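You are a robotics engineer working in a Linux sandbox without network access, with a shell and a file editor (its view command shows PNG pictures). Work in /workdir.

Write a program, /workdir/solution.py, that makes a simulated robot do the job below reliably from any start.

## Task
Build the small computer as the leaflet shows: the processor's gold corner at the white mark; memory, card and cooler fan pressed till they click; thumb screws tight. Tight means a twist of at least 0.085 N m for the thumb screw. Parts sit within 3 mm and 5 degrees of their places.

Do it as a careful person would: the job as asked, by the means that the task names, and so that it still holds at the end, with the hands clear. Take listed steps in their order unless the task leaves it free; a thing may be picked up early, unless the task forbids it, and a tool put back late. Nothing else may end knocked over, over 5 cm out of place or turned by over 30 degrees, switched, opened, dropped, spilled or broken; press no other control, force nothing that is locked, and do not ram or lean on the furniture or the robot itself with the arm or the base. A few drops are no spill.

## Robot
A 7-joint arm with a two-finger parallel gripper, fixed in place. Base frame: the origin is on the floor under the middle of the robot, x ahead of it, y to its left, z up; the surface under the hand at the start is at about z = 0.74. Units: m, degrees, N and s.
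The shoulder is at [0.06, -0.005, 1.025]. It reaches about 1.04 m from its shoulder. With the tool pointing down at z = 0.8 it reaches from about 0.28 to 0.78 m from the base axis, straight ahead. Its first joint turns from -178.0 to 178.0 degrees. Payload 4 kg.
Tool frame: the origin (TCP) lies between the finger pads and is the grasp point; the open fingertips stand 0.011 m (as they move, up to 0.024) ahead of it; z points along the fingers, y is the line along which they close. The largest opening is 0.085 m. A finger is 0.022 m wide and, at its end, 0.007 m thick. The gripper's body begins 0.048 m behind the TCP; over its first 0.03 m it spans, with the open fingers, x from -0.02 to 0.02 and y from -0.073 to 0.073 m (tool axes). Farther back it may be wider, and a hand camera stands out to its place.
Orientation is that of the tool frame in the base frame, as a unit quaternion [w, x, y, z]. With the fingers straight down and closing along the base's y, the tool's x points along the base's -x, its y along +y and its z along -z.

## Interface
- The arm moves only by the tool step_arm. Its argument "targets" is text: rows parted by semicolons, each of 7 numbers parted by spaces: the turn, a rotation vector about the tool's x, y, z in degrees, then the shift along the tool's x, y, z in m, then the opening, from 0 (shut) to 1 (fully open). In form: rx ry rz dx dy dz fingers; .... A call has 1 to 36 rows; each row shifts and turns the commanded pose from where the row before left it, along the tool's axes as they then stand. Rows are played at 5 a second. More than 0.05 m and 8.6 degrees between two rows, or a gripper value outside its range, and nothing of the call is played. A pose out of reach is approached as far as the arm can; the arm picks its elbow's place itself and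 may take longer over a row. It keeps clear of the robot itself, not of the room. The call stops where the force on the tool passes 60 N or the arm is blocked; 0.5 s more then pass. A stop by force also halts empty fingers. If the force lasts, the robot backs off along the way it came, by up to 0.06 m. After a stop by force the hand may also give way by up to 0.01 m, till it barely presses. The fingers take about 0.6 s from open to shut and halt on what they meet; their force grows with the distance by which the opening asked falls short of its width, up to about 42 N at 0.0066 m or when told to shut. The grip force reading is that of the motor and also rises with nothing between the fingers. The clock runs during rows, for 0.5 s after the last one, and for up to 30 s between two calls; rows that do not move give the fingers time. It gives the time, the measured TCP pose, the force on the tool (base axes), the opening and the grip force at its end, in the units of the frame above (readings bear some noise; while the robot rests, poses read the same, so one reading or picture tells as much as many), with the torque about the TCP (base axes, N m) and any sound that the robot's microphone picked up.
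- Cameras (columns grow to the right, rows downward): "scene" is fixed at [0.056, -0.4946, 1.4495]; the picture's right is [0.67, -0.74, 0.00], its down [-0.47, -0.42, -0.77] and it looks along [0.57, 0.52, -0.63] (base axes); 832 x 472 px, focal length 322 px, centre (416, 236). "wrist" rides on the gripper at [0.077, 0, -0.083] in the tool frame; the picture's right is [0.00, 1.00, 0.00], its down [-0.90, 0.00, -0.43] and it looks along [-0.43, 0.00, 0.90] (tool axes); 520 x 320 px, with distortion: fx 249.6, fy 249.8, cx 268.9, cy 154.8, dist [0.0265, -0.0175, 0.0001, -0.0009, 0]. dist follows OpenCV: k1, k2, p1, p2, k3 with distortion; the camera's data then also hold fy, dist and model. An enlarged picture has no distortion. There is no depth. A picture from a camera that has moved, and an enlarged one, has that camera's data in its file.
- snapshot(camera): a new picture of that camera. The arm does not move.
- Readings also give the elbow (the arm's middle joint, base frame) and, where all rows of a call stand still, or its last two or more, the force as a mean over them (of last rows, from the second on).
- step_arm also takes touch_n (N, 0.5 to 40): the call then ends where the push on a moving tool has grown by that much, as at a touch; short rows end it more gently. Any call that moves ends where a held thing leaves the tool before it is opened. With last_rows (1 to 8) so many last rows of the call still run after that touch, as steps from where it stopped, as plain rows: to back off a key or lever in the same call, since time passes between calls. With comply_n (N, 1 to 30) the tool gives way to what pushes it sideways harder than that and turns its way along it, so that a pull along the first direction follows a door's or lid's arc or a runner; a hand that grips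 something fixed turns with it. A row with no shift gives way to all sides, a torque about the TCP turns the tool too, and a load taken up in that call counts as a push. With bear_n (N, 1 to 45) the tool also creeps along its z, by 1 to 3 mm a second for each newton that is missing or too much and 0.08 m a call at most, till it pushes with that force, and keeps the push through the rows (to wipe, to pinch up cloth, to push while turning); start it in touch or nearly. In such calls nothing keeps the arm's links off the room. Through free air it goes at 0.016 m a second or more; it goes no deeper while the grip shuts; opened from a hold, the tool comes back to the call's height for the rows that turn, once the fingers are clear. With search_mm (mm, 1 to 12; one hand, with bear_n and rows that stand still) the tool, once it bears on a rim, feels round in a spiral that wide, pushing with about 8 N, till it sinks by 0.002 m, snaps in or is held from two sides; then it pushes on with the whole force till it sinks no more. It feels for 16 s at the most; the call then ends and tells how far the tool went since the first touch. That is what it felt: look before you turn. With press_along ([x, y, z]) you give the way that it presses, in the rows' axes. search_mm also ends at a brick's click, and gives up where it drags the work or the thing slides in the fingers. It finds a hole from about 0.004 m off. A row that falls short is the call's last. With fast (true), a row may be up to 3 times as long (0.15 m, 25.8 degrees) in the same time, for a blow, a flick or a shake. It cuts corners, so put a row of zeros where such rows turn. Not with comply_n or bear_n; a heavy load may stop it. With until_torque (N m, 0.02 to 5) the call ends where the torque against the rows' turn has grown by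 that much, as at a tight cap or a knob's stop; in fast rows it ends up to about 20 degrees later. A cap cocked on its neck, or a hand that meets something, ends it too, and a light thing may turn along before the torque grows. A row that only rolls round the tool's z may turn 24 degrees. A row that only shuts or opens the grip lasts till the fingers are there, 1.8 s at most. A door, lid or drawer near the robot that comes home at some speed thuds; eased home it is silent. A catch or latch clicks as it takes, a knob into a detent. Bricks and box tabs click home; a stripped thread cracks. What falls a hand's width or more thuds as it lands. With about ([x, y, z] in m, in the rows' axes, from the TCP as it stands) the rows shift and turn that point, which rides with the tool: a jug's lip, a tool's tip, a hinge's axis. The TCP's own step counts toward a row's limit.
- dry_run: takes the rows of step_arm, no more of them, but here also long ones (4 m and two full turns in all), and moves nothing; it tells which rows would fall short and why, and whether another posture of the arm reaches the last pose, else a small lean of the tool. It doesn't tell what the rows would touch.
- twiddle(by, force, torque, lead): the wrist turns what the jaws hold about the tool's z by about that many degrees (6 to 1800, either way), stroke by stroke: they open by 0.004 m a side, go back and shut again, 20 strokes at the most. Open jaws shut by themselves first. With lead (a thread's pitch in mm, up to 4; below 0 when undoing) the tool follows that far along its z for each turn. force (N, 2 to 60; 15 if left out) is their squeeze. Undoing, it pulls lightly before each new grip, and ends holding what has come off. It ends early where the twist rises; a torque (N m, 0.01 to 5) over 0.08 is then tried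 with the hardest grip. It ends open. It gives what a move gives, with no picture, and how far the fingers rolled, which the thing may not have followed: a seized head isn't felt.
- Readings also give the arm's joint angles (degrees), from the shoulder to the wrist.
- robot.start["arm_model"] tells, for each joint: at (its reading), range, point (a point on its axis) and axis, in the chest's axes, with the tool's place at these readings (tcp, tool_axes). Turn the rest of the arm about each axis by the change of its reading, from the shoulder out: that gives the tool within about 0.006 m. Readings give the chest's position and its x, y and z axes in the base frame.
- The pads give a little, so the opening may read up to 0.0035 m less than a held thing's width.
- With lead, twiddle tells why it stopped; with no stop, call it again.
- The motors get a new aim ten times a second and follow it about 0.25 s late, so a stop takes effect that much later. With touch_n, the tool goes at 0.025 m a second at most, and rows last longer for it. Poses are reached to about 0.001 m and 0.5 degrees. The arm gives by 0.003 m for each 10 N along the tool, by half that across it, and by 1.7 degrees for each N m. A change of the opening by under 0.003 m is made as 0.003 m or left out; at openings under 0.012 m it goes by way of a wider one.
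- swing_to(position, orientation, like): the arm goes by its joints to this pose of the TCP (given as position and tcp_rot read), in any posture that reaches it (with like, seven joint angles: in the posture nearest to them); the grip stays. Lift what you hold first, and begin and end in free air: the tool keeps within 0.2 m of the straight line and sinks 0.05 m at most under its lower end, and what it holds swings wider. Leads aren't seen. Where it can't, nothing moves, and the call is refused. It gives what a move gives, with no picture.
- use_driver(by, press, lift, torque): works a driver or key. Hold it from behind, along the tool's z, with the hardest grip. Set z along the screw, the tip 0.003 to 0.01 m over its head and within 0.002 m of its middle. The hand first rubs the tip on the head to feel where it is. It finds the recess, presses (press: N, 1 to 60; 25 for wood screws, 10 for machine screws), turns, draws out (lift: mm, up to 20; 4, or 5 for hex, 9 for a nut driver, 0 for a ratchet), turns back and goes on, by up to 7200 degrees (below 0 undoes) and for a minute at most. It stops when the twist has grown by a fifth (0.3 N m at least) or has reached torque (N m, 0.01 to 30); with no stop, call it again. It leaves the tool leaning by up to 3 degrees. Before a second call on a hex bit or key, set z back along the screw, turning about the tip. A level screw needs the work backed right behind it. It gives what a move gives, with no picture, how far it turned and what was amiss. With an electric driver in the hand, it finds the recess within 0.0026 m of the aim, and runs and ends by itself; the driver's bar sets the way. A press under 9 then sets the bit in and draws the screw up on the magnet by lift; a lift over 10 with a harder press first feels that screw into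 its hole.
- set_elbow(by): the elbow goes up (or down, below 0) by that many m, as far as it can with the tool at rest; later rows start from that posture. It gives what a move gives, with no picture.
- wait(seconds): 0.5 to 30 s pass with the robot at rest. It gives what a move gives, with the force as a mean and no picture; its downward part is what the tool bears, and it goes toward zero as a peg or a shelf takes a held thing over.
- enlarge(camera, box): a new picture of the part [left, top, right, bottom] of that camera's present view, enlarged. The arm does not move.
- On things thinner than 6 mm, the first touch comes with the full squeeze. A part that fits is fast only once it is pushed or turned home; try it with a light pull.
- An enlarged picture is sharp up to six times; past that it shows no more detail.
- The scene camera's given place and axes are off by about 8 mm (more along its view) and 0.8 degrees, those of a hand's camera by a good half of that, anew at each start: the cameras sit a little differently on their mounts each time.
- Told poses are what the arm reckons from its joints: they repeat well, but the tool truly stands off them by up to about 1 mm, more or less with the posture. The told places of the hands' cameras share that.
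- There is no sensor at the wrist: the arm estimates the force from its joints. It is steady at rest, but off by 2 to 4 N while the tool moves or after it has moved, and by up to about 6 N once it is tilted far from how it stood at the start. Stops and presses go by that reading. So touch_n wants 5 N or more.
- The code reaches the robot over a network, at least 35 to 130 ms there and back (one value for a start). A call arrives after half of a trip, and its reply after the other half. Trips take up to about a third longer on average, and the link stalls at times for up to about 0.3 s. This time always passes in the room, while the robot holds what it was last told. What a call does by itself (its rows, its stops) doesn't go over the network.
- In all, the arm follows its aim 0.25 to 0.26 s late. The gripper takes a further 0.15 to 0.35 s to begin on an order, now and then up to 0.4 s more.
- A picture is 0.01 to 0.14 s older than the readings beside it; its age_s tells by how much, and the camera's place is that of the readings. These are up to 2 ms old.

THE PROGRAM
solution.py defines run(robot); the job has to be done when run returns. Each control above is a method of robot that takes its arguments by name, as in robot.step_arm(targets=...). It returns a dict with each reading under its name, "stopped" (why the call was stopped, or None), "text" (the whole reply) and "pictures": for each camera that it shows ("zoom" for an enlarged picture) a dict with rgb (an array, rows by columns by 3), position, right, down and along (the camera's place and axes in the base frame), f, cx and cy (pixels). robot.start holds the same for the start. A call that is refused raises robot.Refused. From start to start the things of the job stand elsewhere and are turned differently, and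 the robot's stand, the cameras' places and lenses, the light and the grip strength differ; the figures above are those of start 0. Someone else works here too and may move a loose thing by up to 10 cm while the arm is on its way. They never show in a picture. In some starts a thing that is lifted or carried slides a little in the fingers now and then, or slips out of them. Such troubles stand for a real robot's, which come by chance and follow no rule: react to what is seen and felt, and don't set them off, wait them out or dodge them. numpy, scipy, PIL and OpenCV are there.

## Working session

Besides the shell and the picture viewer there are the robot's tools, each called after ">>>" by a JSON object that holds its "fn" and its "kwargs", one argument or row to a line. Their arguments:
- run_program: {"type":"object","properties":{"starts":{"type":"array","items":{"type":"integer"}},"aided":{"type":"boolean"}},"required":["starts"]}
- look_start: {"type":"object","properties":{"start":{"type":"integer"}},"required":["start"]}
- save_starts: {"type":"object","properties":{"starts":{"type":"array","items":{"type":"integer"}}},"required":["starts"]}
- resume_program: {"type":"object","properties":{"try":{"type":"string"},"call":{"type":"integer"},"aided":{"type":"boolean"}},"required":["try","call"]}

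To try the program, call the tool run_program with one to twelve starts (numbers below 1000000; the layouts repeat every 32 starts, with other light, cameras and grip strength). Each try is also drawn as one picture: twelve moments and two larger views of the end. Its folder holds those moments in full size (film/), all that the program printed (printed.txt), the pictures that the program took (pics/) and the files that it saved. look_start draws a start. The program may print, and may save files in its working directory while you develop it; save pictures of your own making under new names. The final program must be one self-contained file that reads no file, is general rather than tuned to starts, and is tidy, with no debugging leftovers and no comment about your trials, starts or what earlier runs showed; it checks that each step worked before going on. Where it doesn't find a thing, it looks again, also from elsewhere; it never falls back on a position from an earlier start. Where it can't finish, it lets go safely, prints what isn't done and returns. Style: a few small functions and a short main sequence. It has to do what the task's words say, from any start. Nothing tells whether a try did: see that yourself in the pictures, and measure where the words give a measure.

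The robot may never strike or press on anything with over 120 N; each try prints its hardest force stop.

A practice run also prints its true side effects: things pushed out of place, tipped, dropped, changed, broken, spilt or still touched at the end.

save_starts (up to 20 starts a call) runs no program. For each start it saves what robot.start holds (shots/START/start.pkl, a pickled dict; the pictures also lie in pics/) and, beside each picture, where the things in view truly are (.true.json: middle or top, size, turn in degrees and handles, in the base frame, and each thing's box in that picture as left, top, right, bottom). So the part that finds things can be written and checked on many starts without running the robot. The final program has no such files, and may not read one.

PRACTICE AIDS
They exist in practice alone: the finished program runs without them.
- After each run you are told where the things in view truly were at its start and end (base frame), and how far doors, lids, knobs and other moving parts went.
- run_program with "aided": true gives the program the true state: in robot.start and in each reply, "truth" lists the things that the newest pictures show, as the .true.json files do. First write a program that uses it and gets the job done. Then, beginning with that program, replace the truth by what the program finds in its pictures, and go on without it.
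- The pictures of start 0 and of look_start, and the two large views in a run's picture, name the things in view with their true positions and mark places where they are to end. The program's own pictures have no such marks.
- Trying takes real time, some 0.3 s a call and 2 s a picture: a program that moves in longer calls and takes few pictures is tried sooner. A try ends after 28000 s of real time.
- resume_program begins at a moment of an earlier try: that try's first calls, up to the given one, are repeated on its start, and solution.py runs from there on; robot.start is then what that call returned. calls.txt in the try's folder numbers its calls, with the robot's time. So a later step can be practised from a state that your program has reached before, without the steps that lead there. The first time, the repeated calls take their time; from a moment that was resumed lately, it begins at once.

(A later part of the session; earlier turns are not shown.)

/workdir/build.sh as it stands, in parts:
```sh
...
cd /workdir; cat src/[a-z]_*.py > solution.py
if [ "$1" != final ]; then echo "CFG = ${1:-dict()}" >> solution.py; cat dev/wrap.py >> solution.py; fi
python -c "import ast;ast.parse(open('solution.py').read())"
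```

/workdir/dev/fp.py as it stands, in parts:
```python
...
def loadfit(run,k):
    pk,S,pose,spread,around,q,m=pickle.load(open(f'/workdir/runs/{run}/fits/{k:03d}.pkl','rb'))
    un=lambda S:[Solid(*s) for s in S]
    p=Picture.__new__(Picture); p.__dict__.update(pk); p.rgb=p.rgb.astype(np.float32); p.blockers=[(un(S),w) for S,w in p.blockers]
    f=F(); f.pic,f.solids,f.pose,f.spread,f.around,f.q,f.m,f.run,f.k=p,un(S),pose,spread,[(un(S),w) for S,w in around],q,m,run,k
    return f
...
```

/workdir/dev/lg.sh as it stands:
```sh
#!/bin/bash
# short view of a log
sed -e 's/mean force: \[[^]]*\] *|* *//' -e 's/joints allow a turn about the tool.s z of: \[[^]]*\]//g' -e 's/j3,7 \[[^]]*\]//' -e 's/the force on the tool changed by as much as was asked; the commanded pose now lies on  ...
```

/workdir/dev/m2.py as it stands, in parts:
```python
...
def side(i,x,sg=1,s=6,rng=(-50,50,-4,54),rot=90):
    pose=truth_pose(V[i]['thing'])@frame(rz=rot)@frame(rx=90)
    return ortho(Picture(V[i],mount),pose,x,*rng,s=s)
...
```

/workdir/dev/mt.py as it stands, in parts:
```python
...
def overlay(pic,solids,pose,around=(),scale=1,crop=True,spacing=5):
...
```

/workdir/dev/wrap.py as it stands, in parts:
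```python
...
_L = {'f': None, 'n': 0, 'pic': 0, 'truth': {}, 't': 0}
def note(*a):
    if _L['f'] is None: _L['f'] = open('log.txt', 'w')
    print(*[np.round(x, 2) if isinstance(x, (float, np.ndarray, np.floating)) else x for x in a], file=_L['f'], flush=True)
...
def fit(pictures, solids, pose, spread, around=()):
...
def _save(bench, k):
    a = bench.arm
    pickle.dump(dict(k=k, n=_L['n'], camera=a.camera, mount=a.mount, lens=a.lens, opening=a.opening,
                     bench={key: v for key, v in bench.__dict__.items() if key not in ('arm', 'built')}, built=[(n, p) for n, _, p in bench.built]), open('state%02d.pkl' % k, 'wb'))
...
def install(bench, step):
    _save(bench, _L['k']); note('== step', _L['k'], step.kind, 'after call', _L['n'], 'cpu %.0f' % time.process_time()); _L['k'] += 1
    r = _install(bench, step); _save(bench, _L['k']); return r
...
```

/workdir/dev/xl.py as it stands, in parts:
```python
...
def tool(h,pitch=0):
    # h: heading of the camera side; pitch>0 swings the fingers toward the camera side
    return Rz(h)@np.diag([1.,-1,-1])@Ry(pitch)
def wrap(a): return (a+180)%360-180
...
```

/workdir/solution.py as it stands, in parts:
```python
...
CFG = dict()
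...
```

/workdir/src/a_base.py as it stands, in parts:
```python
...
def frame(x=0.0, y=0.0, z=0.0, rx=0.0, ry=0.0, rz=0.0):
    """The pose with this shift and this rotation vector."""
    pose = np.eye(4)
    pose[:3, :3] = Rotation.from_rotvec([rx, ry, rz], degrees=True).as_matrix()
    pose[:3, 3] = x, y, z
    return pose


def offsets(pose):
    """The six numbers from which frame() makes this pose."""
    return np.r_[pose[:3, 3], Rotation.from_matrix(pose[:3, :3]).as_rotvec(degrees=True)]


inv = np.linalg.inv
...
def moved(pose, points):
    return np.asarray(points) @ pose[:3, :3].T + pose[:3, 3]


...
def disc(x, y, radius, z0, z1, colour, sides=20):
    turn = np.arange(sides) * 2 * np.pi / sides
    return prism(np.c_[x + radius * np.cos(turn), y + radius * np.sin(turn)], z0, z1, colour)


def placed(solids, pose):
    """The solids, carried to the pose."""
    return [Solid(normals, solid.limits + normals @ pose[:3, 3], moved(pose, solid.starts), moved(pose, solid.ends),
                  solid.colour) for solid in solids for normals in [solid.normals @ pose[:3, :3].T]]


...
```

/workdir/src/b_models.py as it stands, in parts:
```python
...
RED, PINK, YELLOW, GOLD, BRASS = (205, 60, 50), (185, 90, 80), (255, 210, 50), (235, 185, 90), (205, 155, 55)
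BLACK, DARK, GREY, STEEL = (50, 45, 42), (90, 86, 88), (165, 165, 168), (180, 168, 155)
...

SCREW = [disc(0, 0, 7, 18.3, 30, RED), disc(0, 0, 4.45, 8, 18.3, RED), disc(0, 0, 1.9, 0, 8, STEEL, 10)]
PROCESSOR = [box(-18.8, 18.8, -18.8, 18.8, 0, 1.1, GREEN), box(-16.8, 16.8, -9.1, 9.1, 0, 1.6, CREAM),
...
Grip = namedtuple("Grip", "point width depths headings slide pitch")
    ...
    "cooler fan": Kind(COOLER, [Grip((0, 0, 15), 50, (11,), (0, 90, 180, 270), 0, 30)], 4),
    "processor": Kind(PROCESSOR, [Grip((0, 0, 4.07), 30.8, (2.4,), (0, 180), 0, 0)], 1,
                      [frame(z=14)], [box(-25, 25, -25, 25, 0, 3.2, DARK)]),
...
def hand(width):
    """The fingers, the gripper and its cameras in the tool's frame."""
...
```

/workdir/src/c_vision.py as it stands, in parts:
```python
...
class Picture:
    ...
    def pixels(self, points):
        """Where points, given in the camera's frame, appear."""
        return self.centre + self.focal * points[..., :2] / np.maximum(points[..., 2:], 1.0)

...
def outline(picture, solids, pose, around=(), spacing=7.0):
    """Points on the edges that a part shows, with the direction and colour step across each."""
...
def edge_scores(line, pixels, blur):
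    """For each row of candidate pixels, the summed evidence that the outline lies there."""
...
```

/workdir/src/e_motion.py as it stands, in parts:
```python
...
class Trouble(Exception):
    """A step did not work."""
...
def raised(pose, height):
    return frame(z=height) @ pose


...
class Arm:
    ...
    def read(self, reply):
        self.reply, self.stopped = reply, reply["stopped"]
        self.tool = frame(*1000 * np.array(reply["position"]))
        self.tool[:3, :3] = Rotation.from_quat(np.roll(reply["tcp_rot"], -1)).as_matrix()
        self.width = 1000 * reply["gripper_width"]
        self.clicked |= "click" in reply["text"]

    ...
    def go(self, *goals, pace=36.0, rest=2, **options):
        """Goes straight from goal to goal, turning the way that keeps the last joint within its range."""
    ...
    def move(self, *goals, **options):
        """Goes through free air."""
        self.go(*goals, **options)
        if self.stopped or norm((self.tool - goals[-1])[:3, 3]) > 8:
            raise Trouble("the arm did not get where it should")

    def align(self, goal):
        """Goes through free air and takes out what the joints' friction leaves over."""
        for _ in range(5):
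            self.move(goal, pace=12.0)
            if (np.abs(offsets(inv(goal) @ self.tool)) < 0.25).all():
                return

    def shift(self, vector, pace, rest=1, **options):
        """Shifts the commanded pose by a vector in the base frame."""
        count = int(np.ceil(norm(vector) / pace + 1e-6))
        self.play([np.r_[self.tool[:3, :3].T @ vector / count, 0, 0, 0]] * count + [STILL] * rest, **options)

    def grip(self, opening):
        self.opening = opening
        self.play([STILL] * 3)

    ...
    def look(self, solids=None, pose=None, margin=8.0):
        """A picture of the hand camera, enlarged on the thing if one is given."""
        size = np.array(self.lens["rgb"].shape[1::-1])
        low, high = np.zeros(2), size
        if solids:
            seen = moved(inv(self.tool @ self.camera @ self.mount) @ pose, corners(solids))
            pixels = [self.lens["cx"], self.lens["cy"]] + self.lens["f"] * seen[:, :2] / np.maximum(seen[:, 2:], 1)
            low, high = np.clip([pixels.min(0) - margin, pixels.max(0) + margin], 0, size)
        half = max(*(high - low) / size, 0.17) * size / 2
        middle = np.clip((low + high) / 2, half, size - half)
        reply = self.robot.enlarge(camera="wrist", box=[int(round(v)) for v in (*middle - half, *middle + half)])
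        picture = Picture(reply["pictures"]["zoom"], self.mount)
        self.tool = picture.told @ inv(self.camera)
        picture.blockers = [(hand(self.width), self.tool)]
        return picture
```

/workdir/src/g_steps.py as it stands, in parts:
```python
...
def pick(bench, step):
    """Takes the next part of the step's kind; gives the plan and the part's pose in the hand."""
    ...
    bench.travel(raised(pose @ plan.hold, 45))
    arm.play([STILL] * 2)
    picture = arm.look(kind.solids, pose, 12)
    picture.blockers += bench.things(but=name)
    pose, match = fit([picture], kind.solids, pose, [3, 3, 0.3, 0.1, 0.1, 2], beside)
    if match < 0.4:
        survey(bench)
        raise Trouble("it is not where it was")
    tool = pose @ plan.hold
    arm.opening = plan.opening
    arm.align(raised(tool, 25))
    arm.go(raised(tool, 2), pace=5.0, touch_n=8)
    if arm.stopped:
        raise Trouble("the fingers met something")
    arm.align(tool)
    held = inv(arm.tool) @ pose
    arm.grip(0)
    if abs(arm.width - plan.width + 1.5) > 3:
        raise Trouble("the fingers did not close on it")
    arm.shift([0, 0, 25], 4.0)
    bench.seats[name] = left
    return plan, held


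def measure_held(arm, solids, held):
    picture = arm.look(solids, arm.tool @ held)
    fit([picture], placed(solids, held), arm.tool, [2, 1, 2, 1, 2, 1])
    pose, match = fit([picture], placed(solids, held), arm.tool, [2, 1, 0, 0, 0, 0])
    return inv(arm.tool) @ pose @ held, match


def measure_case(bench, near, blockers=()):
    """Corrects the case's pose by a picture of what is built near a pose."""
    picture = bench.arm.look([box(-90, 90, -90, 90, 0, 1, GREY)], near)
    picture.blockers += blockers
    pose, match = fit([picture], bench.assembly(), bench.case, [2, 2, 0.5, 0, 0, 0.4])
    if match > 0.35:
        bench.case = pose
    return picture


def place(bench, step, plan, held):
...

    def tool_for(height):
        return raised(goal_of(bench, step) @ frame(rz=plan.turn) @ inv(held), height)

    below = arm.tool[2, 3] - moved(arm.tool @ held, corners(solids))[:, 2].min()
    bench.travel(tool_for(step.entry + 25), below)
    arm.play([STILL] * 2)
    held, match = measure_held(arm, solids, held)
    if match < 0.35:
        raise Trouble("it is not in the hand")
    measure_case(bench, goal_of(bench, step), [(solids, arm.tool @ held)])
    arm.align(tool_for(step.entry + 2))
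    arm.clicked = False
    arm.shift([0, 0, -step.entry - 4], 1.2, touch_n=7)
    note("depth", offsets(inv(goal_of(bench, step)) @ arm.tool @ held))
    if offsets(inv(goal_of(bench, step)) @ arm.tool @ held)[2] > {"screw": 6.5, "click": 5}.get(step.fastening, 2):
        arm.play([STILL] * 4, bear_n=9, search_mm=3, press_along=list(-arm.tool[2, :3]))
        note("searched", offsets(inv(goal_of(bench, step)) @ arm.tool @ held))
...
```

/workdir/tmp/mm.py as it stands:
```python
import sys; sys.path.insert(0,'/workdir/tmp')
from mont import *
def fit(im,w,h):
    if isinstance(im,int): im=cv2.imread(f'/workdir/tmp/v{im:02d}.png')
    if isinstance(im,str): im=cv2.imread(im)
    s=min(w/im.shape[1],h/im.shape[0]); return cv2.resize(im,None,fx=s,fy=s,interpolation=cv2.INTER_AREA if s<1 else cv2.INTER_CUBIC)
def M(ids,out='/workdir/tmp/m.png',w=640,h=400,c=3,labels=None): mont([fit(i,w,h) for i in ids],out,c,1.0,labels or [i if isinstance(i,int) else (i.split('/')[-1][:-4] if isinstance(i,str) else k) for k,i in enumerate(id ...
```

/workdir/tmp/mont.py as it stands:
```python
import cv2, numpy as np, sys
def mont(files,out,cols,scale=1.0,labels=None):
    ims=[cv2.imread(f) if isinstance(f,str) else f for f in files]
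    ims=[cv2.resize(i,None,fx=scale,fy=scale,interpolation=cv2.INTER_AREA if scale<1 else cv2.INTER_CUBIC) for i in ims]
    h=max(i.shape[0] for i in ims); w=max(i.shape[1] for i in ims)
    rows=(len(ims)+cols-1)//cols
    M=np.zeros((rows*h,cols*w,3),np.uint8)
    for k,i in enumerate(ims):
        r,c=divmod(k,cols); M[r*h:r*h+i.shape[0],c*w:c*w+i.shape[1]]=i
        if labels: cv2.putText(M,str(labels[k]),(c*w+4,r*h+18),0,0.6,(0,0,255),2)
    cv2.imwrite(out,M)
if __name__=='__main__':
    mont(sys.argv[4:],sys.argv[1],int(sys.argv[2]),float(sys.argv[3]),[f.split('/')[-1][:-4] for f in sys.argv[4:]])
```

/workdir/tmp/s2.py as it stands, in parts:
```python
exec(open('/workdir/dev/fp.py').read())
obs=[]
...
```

```bash
cd /workdir
python - <<'E'
p='src/b_models.py'; s=open(p).read()
s=s.replace("SCREW = [disc(0, 0, 7, 18.3, 30, RED), disc(0, 0, 4.45, 8, 18.3, RED), disc(0, 0, 1.9, 0, 8, STEEL, 10)]","SCREW = [disc(0, 0, 6.95, 18.1, 30, RED), disc(0, 0, 4.5, 7.9, 18.1, RED), disc(0, 0, 2.05, 1, 7.9, STEEL, 10)]")
s=s.replace("Grip((0, 0, 4.07), 30.8, (2.4,), (0, 180), 0, 0)","Grip((0, 0, 4.07), 30.8, (2.9,), (0, 180), 0, 0)")
open(p,'w').write(s)
p='src/e_motion.py'; s=open(p).read()
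s=s.replace("picture.blockers = [(hand(self.width), self.tool)]","picture.blockers = [(hand(self.width - 1.2), self.tool)]")
s=s.replace('''        for _ in range(5):
            self.move(goal, pace=12.0)
            if (np.abs(offsets(inv(goal) @ self.tool)) < 0.25).all():
                return
''','''        self.move(goal, pace=12.0)
        for _ in range(6):
            error = offsets(inv(self.tool) @ goal)
            if (np.abs(error) < 0.3).all():
                return
            self.move(self.tool @ frame(*0.7 * error))
''')
open(p,'w').write(s)
p='src/g_steps.py'; s=open(p).read()
a=s.index("    tool = pose @ plan.hold\n"); b=s.index("def measure_case")
s=s[:a]+'''    tool = pose @ plan.hold
    thin = name == "processor"
    arm.opening = plan.width + 3.6 if thin else plan.opening
    arm.align(raised(tool, 25))
    arm.go(raised(tool, 4), pace=5.0, touch_n=8)
    if arm.stopped:
        raise Trouble("the fingers met something")
    if thin:
        arm.align(raised(tool, 4))
        arm.shift([0, 0, -8], 0.8, touch_n=5)
        note("felt", offsets(inv(tool) @ arm.tool))
    else:
        arm.align(tool)
    slip = offsets(inv(tool) @ arm.tool) * [1, 0, not thin, 0, 1, 0]
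    held = inv(plan.hold @ frame(*slip))
    arm.grip(plan.width - 2.2 if thin else 0)
    if abs(arm.width - plan.width + 1) > 2.5:
        raise Trouble("the fingers did not close on it")
    arm.shift([0, 0, 25], 4.0)
    bench.seats[name] = left
    return plan, held


def measure_held(arm, solids, held):
    picture = arm.look(solids, arm.tool @ held)
    pose, match = fit([picture], placed(solids, held), arm.tool, [2, 0.5, 2, 0.3, 2, 0.3])
    return inv(arm.tool) @ pose @ held, match


'''+s[b:]
s=s.replace('''    if match < 0.35:
        raise Trouble("it is not in the hand")''','''    if match < 0.25:
        raise Trouble("it is not in the hand")''')
open(p,'w').write(s)
p='dev/wrap.py'; s=open(p).read()
s=s.replace("    _save(bench, _L['k']); note('== step'","    if _L['k'] in CFG.get('skip', ()): _L['k'] += 1; return\n    _save(bench, _L['k']); note('== step'")
open(p,'w').write(s)
E
./build.sh 'dict(skip=(1,2,11))'
```

```text
(no output)
```

>>> {"fn": "run_program", "kwargs": {
  "starts": [15,1],
  "aided": true
}}

```text
start 15: the program ran to its end; ended at 315 s after 199 calls; force stops 0; side effects: none; picture: runs/014_start15/film.png
truly, at the start (base frame, m): small mainboard middle [0.177, 0.602, 0.768], turned -33.0 degrees; new processor middle [0.177, 0.384, 0.756], turned -19.0 degrees; small heatsink middle [0.033, 0.502, 0.757], turned 60.0 degrees; slim power unit middle [0.549, 0.271, 0.761], turned 132.0 degrees; twin drive cage middle [0.61, 0.207, 0.763], turned 150.0 degrees; small hard drive middle [0.685, 0.156, 0.78], turned -25.0 degrees; small hard drive middle [0.715, 0.142, 0.78], turned -25.0 degrees; white case fan middle [0.618, 0.066, 0.77], turned -108.0 degrees; thumb screw middle [0.205, 0.294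, 0.763], turned -44.0 degrees; thumb screw middle [0.235, 0.265, 0.763], turned -44.0 degrees; thumb screw middle [0.265, 0.236, 0.763], turned -44.0 degrees; cooler fan middle [-0.016, 0.635, 0.747], turned -70.0 degrees; blue memory module middle [0.498, 0.104, 0.76], turned -52.0 degrees; blue memory module middle [0.523, 0.123, 0.76], turned -52.0 degrees; network card middle [0.344, 0.197, 0.769], turned -14.0 degrees; memory stand middle [0.511, 0.114, 0.746], turned -52.0 degrees
truly, at the end (base frame, m): small mainboard middle [0.356, 0.461, 0.77], turned -45.0 degrees; small heatsink middle [0.379, 0.464, 0.782], turned 134.0 degrees; slim power unit middle [0.549, 0.271, 0.761], turned 132.0 degrees; twin drive cage middle [0.61, 0.207, 0.763], turned 150.0 degrees; small hard drive middle [0.685, 0.156, 0.78], turned -25.0 degrees; small hard drive middle [0.715, 0.142, 0.78], turned -25.0 degrees; white case fan middle [0.618, 0.066, 0.77], turned -108.0 degrees; cooler fan middle [0.379, 0.464, 0.801], turned -136.0 degrees; blue memory module middle [0.498, 0.104, 0.76], turned -52.0 degrees; blue memory module middle [0.523, 0.123, 0.76], turned -52.0 degrees; small computer case middle [0.398, 0.407, 0.775], turned -45.0 degrees; leaflet middle [0.57, 0.672, 0.873], turned -37.0 degrees; processor rest middle [0.177, 0.384, 0.747], turned -19.0 degrees; screw stand middle [0.235, 0.265, 0.748], turned -44.0 degrees; board rest middle [0.177, 0.602, 0.747], turned -33.0 degrees
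EXC Trouble('it is not where it was') step 7

start 1: the program ran to its end; ended at 212 s after 139 calls; force stops 0; side effects: none; picture: runs/014_start1/film.png
truly, at the start (base frame, m): small mainboard middle [0.169, 0.642, 0.768], turned -42.0 degrees; new processor middle [0.189, 0.369, 0.756], turned -20.0 degrees; small heatsink middle [0.118, 0.464, 0.757], turned 137.0 degrees; slim power unit middle [0.475, 0.024, 0.761], turned 41.0 degrees; twin drive cage middle [0.567, 0.265, 0.763], turned -22.0 degrees; small hard drive middle [0.693, 0.149, 0.78], turned -52.0 degrees; small hard drive middle [0.713, 0.122, 0.78], turned -52.0 degrees; white case fan middle [0.825, 0.222, 0.77], turned -140.0 degrees; thumb screw middle [0.248, 0.322, 0.763], turned -43.0 degrees; thumb screw middle [0.278, 0.294, 0.763], turned -43.0 degrees; thumb screw middle [0.309, 0.265, 0.763], turned -43.0 degrees; cooler fan middle [-0.022, 0.545, 0.747], turned -9.0 degrees; blue memory module middle [0.514, 0.108, 0.76], turned -61.0 degrees; blue memory module middle [0.542, 0.123, 0.76], turned -61.0 degrees; network card middle [0.386, 0.189, 0.769], turned -40.0 degrees; memory stand middle [0.528, 0.116, 0.746], turned -61.0 degrees
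truly, at the end (base frame, m): small mainboard middle [0.356, 0.463, 0.77], turned -45.0 degrees; new processor middle [0.378, 0.465, 0.763], turned -45.0 degrees; small heatsink middle [0.109, 0.545, 0.757], turned 136.0 degrees; slim power unit middle [0.475, 0.024, 0.761], turned 41.0 degrees; twin drive cage middle [0.567, 0.265, 0.763], turned -22.0 degrees; small hard drive middle [0.693, 0.149, 0.78], turned -52.0 degrees; white case fan middle [0.825, 0.222, 0.77], turned -140.0 degrees; thumb screw middle [0.248, 0.322, 0.763], turned -43.0 degrees; thumb screw middle [0.278, 0.294, 0.763], turned -43.0 degrees; thumb screw middle [0.309, 0.265, 0.763], turned -43.0 degrees; cooler fan middle [-0.022, 0.545, 0.747], turned -9.0 degrees; blue memory module middle [0.514, 0.108, 0.76], turned -61.0 degrees; blue memory module middle [0.542, 0.123, 0.76], turned -61.0 degrees; network card middle [0.386, 0.189, 0.769], turned -40.0 degrees; small computer case middle [0.398, 0.407, 0.775], turned -45.0 degrees; leaflet middle [0.62, 0.504, 0.873], turned -46.0 degrees
EXC Trouble('it is not where it was') step 5
```

```bash
cd /workdir && cat > dev/lg.sh <<'E'
#!/bin/bash
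# short view of a log: lg.sh RUN from-step [width]
sed -e 's/mean force: \[[^]]*\] *|* *//' -e 's/joints allow a turn about the tool.s z of: \[[^]]*\]//g' -e 's/j3,7 \[[^]]*\]//' -e 's/the force on the tool changed by as much as was asked; the commanded pose now lies on the row.s line, as far along as the tool got/TOUCH/g' -e 's/| stopped in.*//' -e 's/ M \[[^]]*\]//' -e 's/ cpu [0-9.]*$//' -e "s/<install//g" -e 's/-0\. /0 /g;s/-0\.\]/0]/g' -e 's/  */ /g' runs/$1/log.txt | sed -n "/== step ${2:-0} /,\$p" | sed '/^Traceback/,/^[A-Za-z]*: /{/^[A-Za-z]*: /!d}' | grep -v -e 'go<move<' -e 'sight_pads' -e 'shift<pick 8' -e 'shift<place 7' -e ' pick 2' -e ' place 2' -e 'go<pick.*g 0.[0-9] *$' -e 'grip<place' -e 'fit.* survey' -e 'fit.* place d' | cut -c1-${3:-200}
E
dev/lg.sh 014_start15 3 330;  dev/lg.sh 014_start1 3
```

```text
== step 3 processor after call 75
 fit#64 inspect d [ 0.27 0.11 0. 0 0. -0.23] m 0.61
 fit#65 inspect d [ 0.08 -0.26 0. 0. 0. -0.24] m 0.46
 fit#66 inspect d [-0.27 -0.1 0. 0. 0 -0.24] m 0.65
 fit#67 inspect d [-0.08 0.25 0. 0 0 -0.24] m 0.46
 colour_error 0.0853
 colour_error 0.0965
 colour_error 0.0694
 colour_error 0.0965
 plan [ 0 0 25.22 0. 0 0. 180. ] (30.8, 42.8, 0)
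 fit#68 pick d [ 0.51 -1.02 -0.17 -0.07 0.11 -0.06] m 0.67
 c93 146s shift<pick 12 {'touch_n': 5} [177. 384.3 778.3] F [-0.3, -1.4, 1.0] w 34.3 g 0.0 STOP stopped in row 11: TOUCH 
felt [ 0.42 -0.29 1.15 0.04 -0.13 -0.14]
 c94 148s grip<pick 3 [177. 384.5 778.8] F [-0.2, -1.4, 3.5] w 30.3 g 20.0 
 fit#69 measure_held d [ 0.19 0.1 -0.81 0.14 -0.33 -0.09] m 0.47
 fit#70 measure_case d [ 0.5 -0.7 -0.14 0 0. -0.01] m 0.74
 c101 158s shift<place 8 {'touch_n': 7} [378.7 465.5 786.8] F [-1.1, -1.3, 3.9] w 30.3 g 19.8 
depth [-0.29 0.72 0.69 -0.13 -0.05 0.02]
 fit#71 measure_case d [-0.18 0.32 -0.14 0 0 0.01] m 0.72
result [-0.03 0.2 -0.27 -0.13 0.29 -0.04] 0.84
== step 4 heatsink after call 106
 fit#73 inspect d [ 0.26 -0.52 0. 0 0. -0.1 ] m 0.93
 colour_error 0.0257
 plan [ 0 0 32.6 0. 0 0. 180. ] (54, 66, 0)
 fit#74 pick d [ 0.51 0.31 0.09 0.02 0.03 -0.05] m 0.79
 c125 193s grip<pick 3 [ 33.5 502.6 773.1] F [0.0, -0.6, -0.7] w 54.1 g 41.6 
 fit#75 measure_held d [ 0.15 0.02 -0.1 0.08 -0.01 -0.03] m 0.81
 fit#76 measure_case d [-0.09 -0.26 0.17 0 0. 0.01] m 0.74
 c138 214s shift<place 17 {'touch_n': 7} [378.4 465.3 798.2] F [0.2, 0.3, 0.9] w 54.1 g 41.7 STOP stopped in row 17: TOUCH 
depth [-0.28 0.22 -0.15 -0.18 0.04 -0.2 ]
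 fit#77 measure_case d [-0.18 0.09 -0.04 0 0 -0.02] m 0.72
result [-0.29 -0.1 0.46 -0.03 -0.11 -0.25] 0.89
== step 5 cooler fan after call 143
 fit#79 inspect d [ 0.18 0.37 0 0. 0. -0.25] m 0.83
 colour_error 0.0728
 plan [ 0. 0. 25.39 0 0. 0 0. ] (50, 62, 90)
 fit#80 pick d [-0.79 0.45 -0.42 0.01 -0.23 -0.1 ] m 0.94
 c164 251s grip<pick 3 [-16.4 634.4 765.5] F [1.1, -0.2, -0.6] w 50.0 g 41.5 
 fit#81 measure_held d [ 0.29 -0.05 -0.67 -0.37 -1.42 -0.44] m 0.61
 fit#82 measure_case d [-0.17 0.32 -0.37 0 0. 0.15] m 0.74
 c171 264s shift<place 10 {'touch_n': 7} [378.1 465.4 820.5] F [1.0, -0.2, 1.6] w 50.0 g 41.8 STOP stopped in row 10: TOUCH 
depth [ 0.07 0.55 1.76 -0.1 0.27 90.27]
 c172 265s place 6 {'bear_n': 20} [378.1 465.8 819.8] F [-1.5, -5.4, 19.4] w 50.0 g 41.9 
press 20 [-0.11 0.84 1.06 -0.29 0.05 90.42]
 c173 267s place 6 {'bear_n': 32} [378.1 465.9 819.3] F [-3.4, -9.3, 30.7] w 50.0 g 41.9 
press 32 [-0.25 0.99 0.56 0 0.03 90.42]
 c174 269s place 6 {'bear_n': 44} [378.8 466. 816.7] F [-5.3, -12.6, 42.2] w 50.0 g 41.6 | heard: snap
press 44 [ 0.23 1.85 -2.03 0.41 -0.62 90.42]
 fit#83 measure_case d [ 0.56 -0.04 0.22 0. 0. 0.05] m 0.73
result [-0.21 -0.19 -0.05 0.52 0.68 -0.25] 0.73
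== step 6 card after call 179
 fit#85 inspect d [-1.45 -0.82 0 0 0. 1.73] m 0.3
 fit#86 inspect d [ 1.37 -3.31 0. 0. 0. -0.34] m 0.4
 colour_error 0.0679
 colour_error 0.0682
 plan [0 0. 57.84 0 0 0 90. ] (1.5, 13.5, 0)
 fit#87 pick d [-0.81 3.12 -0.03 0.09 -0.07 -2.44] m 0.2
== step 3 processor after call 82
 fit#54 inspect d [ 0.54 -0.43 0. 0 0. -0.46] m 0.59
 fit#55 inspect d [-0.46 -0.51 0. 0 0. -0.46] m 0.47
 fit#56 inspect d [-0.53 0.42 0. 0. 0 -0.44] m 0.65
 fit#57 inspect d [ 0.45 0.53 0. 0. 0 -0.47] m 0.43
 colour_error 0.0893
 colour_error 0.1006
 colour_error 0.0685
 colour_error 0.1011
 plan [ 0 0 25.22 0. 0 0. 180. ] (30.8, 42.8, 0)
 fit#58 pick d [ 1.12 -0.03 -0.26 -0.01 0.14 -0.03] m 0.66
 c100 153s shift<pick 12 {'touch_n': 5} [189.6 368.5 778.2] F [0.5, 0.7, 0.2] w 34.4 g 0.2 STOP stopped in row 11: TOUCH 
felt [ 0.17 0.28 0.81 0.1 -0.16 -0.1 ]
 c101 155s grip<pick 3 [189.8 368.2 778.9] F [0.1, 0.1, 2.9] w 30.4 g 20.5 
 fit#59 measure_held d [ 0.87 0.17 -1.69 -0.17 0.86 0.38] m 0.59
 fit#60 measure_case d [ 0.55 0.21 -0.24 0 0. 0 ] m 0.76
 c114 173s shift<place 8 {'touch_n': 7} [379.2 464.8 786.8] F [-0.8, 0.5, 5.8] w 30.4 g 20.0 
depth [-0.39 0.3 1.82 -0.04 -0.04 -0.1 ]
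 fit#61 measure_case d [-0.21 0.1 0.08 0 0. 0 ] m 0.75
result [ 0.08 -0.37 -0.28 -0.08 0.4 -0.1 ] 0.75
== step 4 heatsink after call 119
 fit#63 inspect d [-0.45 0.06 0. 0 0. -0.02] m 0.9
 colour_error 0.0346
 plan [ 0 0 32.6 0. 0 0. 180. ] (54, 66, 0)
 fit#64 pick d [-3.52 2.84 0.1 -0.12 0.07 -0.56] m 0.01
```

```bash
cd /workdir && grep -e survey -e '  lot' runs/014_start15/log.txt | grep -v 'go<' | head -58 | awk '/survey/{printf "%s ", $(NF-2); next}{print}'; python -c "
import sys; sys.path.insert(0,'tmp')
from mm import M
import glob
M(['runs/014_start15/fits/%03d.jpg'%k for k in (85,87,81,83,75,78)])
"
```

```text
0.82 0.82 0.18 0.82 0.19 0.32 0.7 0.16 0.27 0.2 0.19 0.18 0.91 0.75 0.86 0.81 0.61 0.38 0.23 0.24 0.16 0.29 0.77 0.67 0.29 0.22 0.38 0.13 0.23 0.07 0.09 0.16 0.62 0.3 0.29 0.8 0.71   lot mainboard [176.86 602.65 -33.19]
  lot power unit [550.08 272.06 132.43]
  lot memory [511.3  114.77 127.64]
  lot thumb screw [235.65 266.06 -44.47]
  lot cooler fan [-16.04 635.72 109.94]
  lot processor [177.57 385.57 161.4 ]
  lot cage [602.39 193.94 149.74]
  lot drive [700.72 150.08 -25.06]
  lot card [339.02 199.97 -13.33]
  lot heatsink [  33.74  503.2  -120.29]
  lot case fan [618.58  67.2   72.61]
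0.18 0.81 0.18 0.81 0.16 0.32 0.9 0.85 0.31 0.36 
```

View /workdir/tmp/m.png

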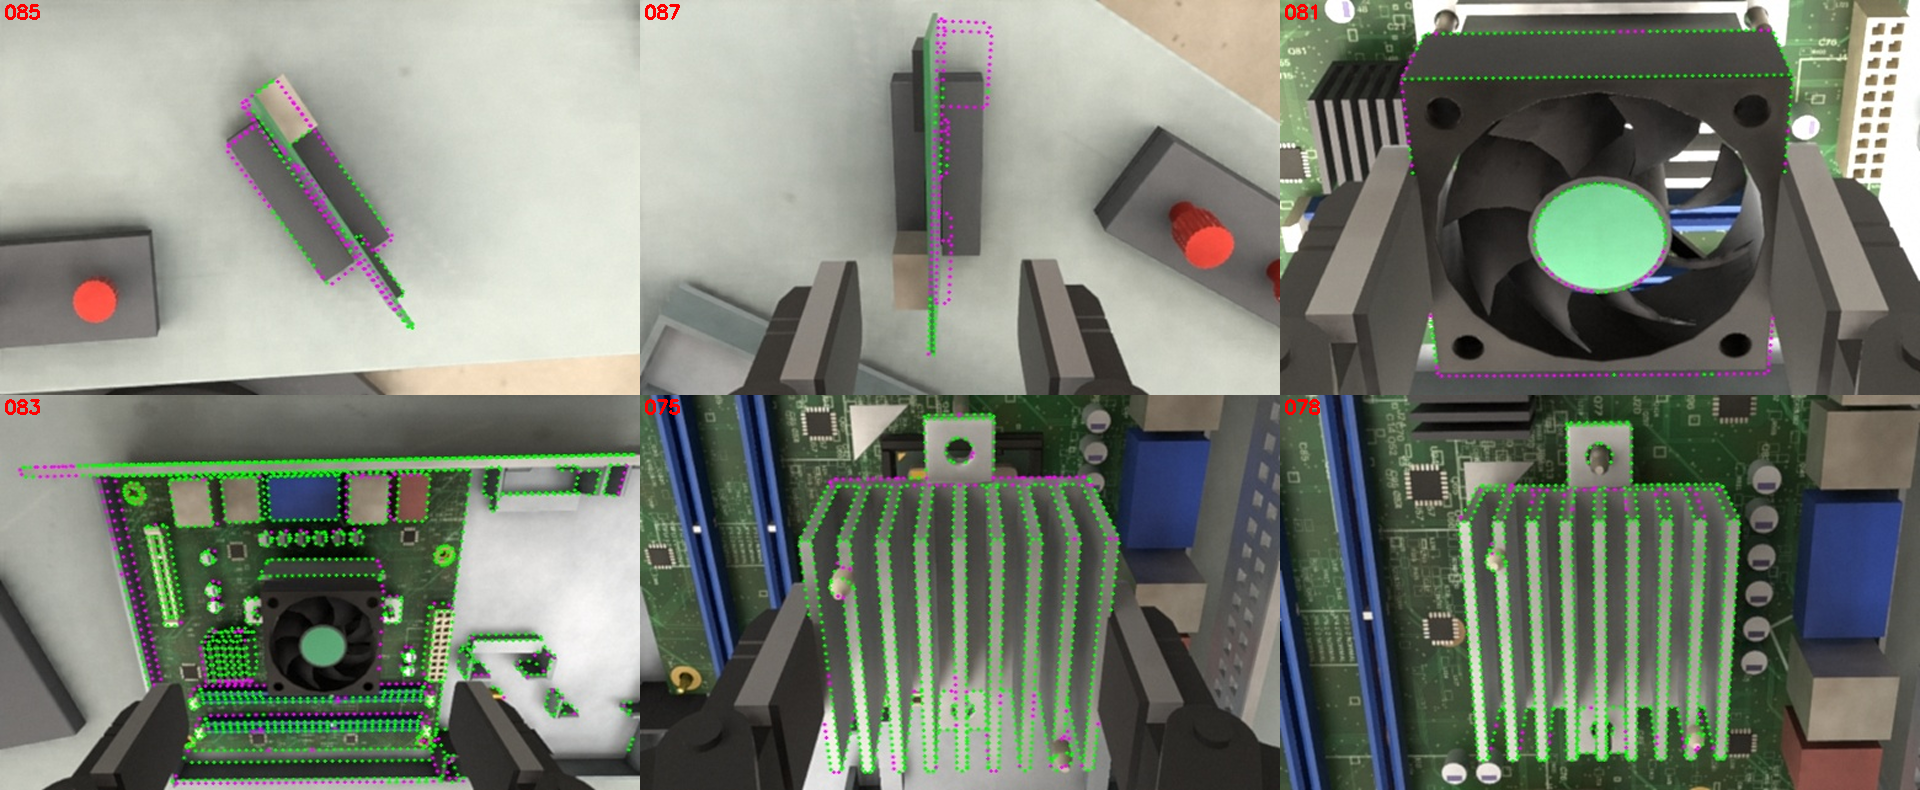

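```bash
cd /workdir && cat > tmp/s3.py <<'E'
exec(open('/workdir/dev/fp.py').read())
f=loadfit('014_start15',85); g=loadfit('014_start15',87)
print(offsets(f.pose))
ims=[overlay(f.pic,f.solids,f.pose,scale=3,spacing=3)]
for sp in ([1,1,0,0,0,1],[2,2,0,0,0,2],[5,5,0,0,0,4]):
    q,m=fit([f.pic],f.solids,f.pose,sp); print(offsets(inv(f.pose)@q),m)
    l=outline(f.pic,f.solids,q); print(len(l.points),[edge_scores(l,f.pic.pixels(moved(inv(f.pic.pose)@q,l.points))[None],b)/len(l.points) for b in (1,2,4)])
ims.append(overlay(g.pic,f.solids,f.pose,scale=3,spacing=3))
ims.append(cv2.resize(f.pic.rgb[40:280,150:380,::-1].astype(np.uint8),None,fx=3,fy=3,interpolation=cv2.INTER_CUBIC))
M(ims,w=640,h=760)
E
python tmp/s3.py
```

```text
[339.02 199.97 740.41   0.     0.   -13.33]
[-1.27 -0.67 -0.   -0.    0.    0.87] 0.3163183943924899
199 [array([0.29], dtype=float32), array([0.36], dtype=float32), array([0.39], dtype=float32)]
[-1.41 -0.8  -0.   -0.    0.    1.85] 0.3045263782068396
197 [array([0.27], dtype=float32), array([0.34], dtype=float32), array([0.35], dtype=float32)]
[-1.45 -0.82 -0.   -0.    0.    1.73] 0.3008671855820038
197 [array([0.27], dtype=float32), array([0.34], dtype=float32), array([0.35], dtype=float32)]
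```

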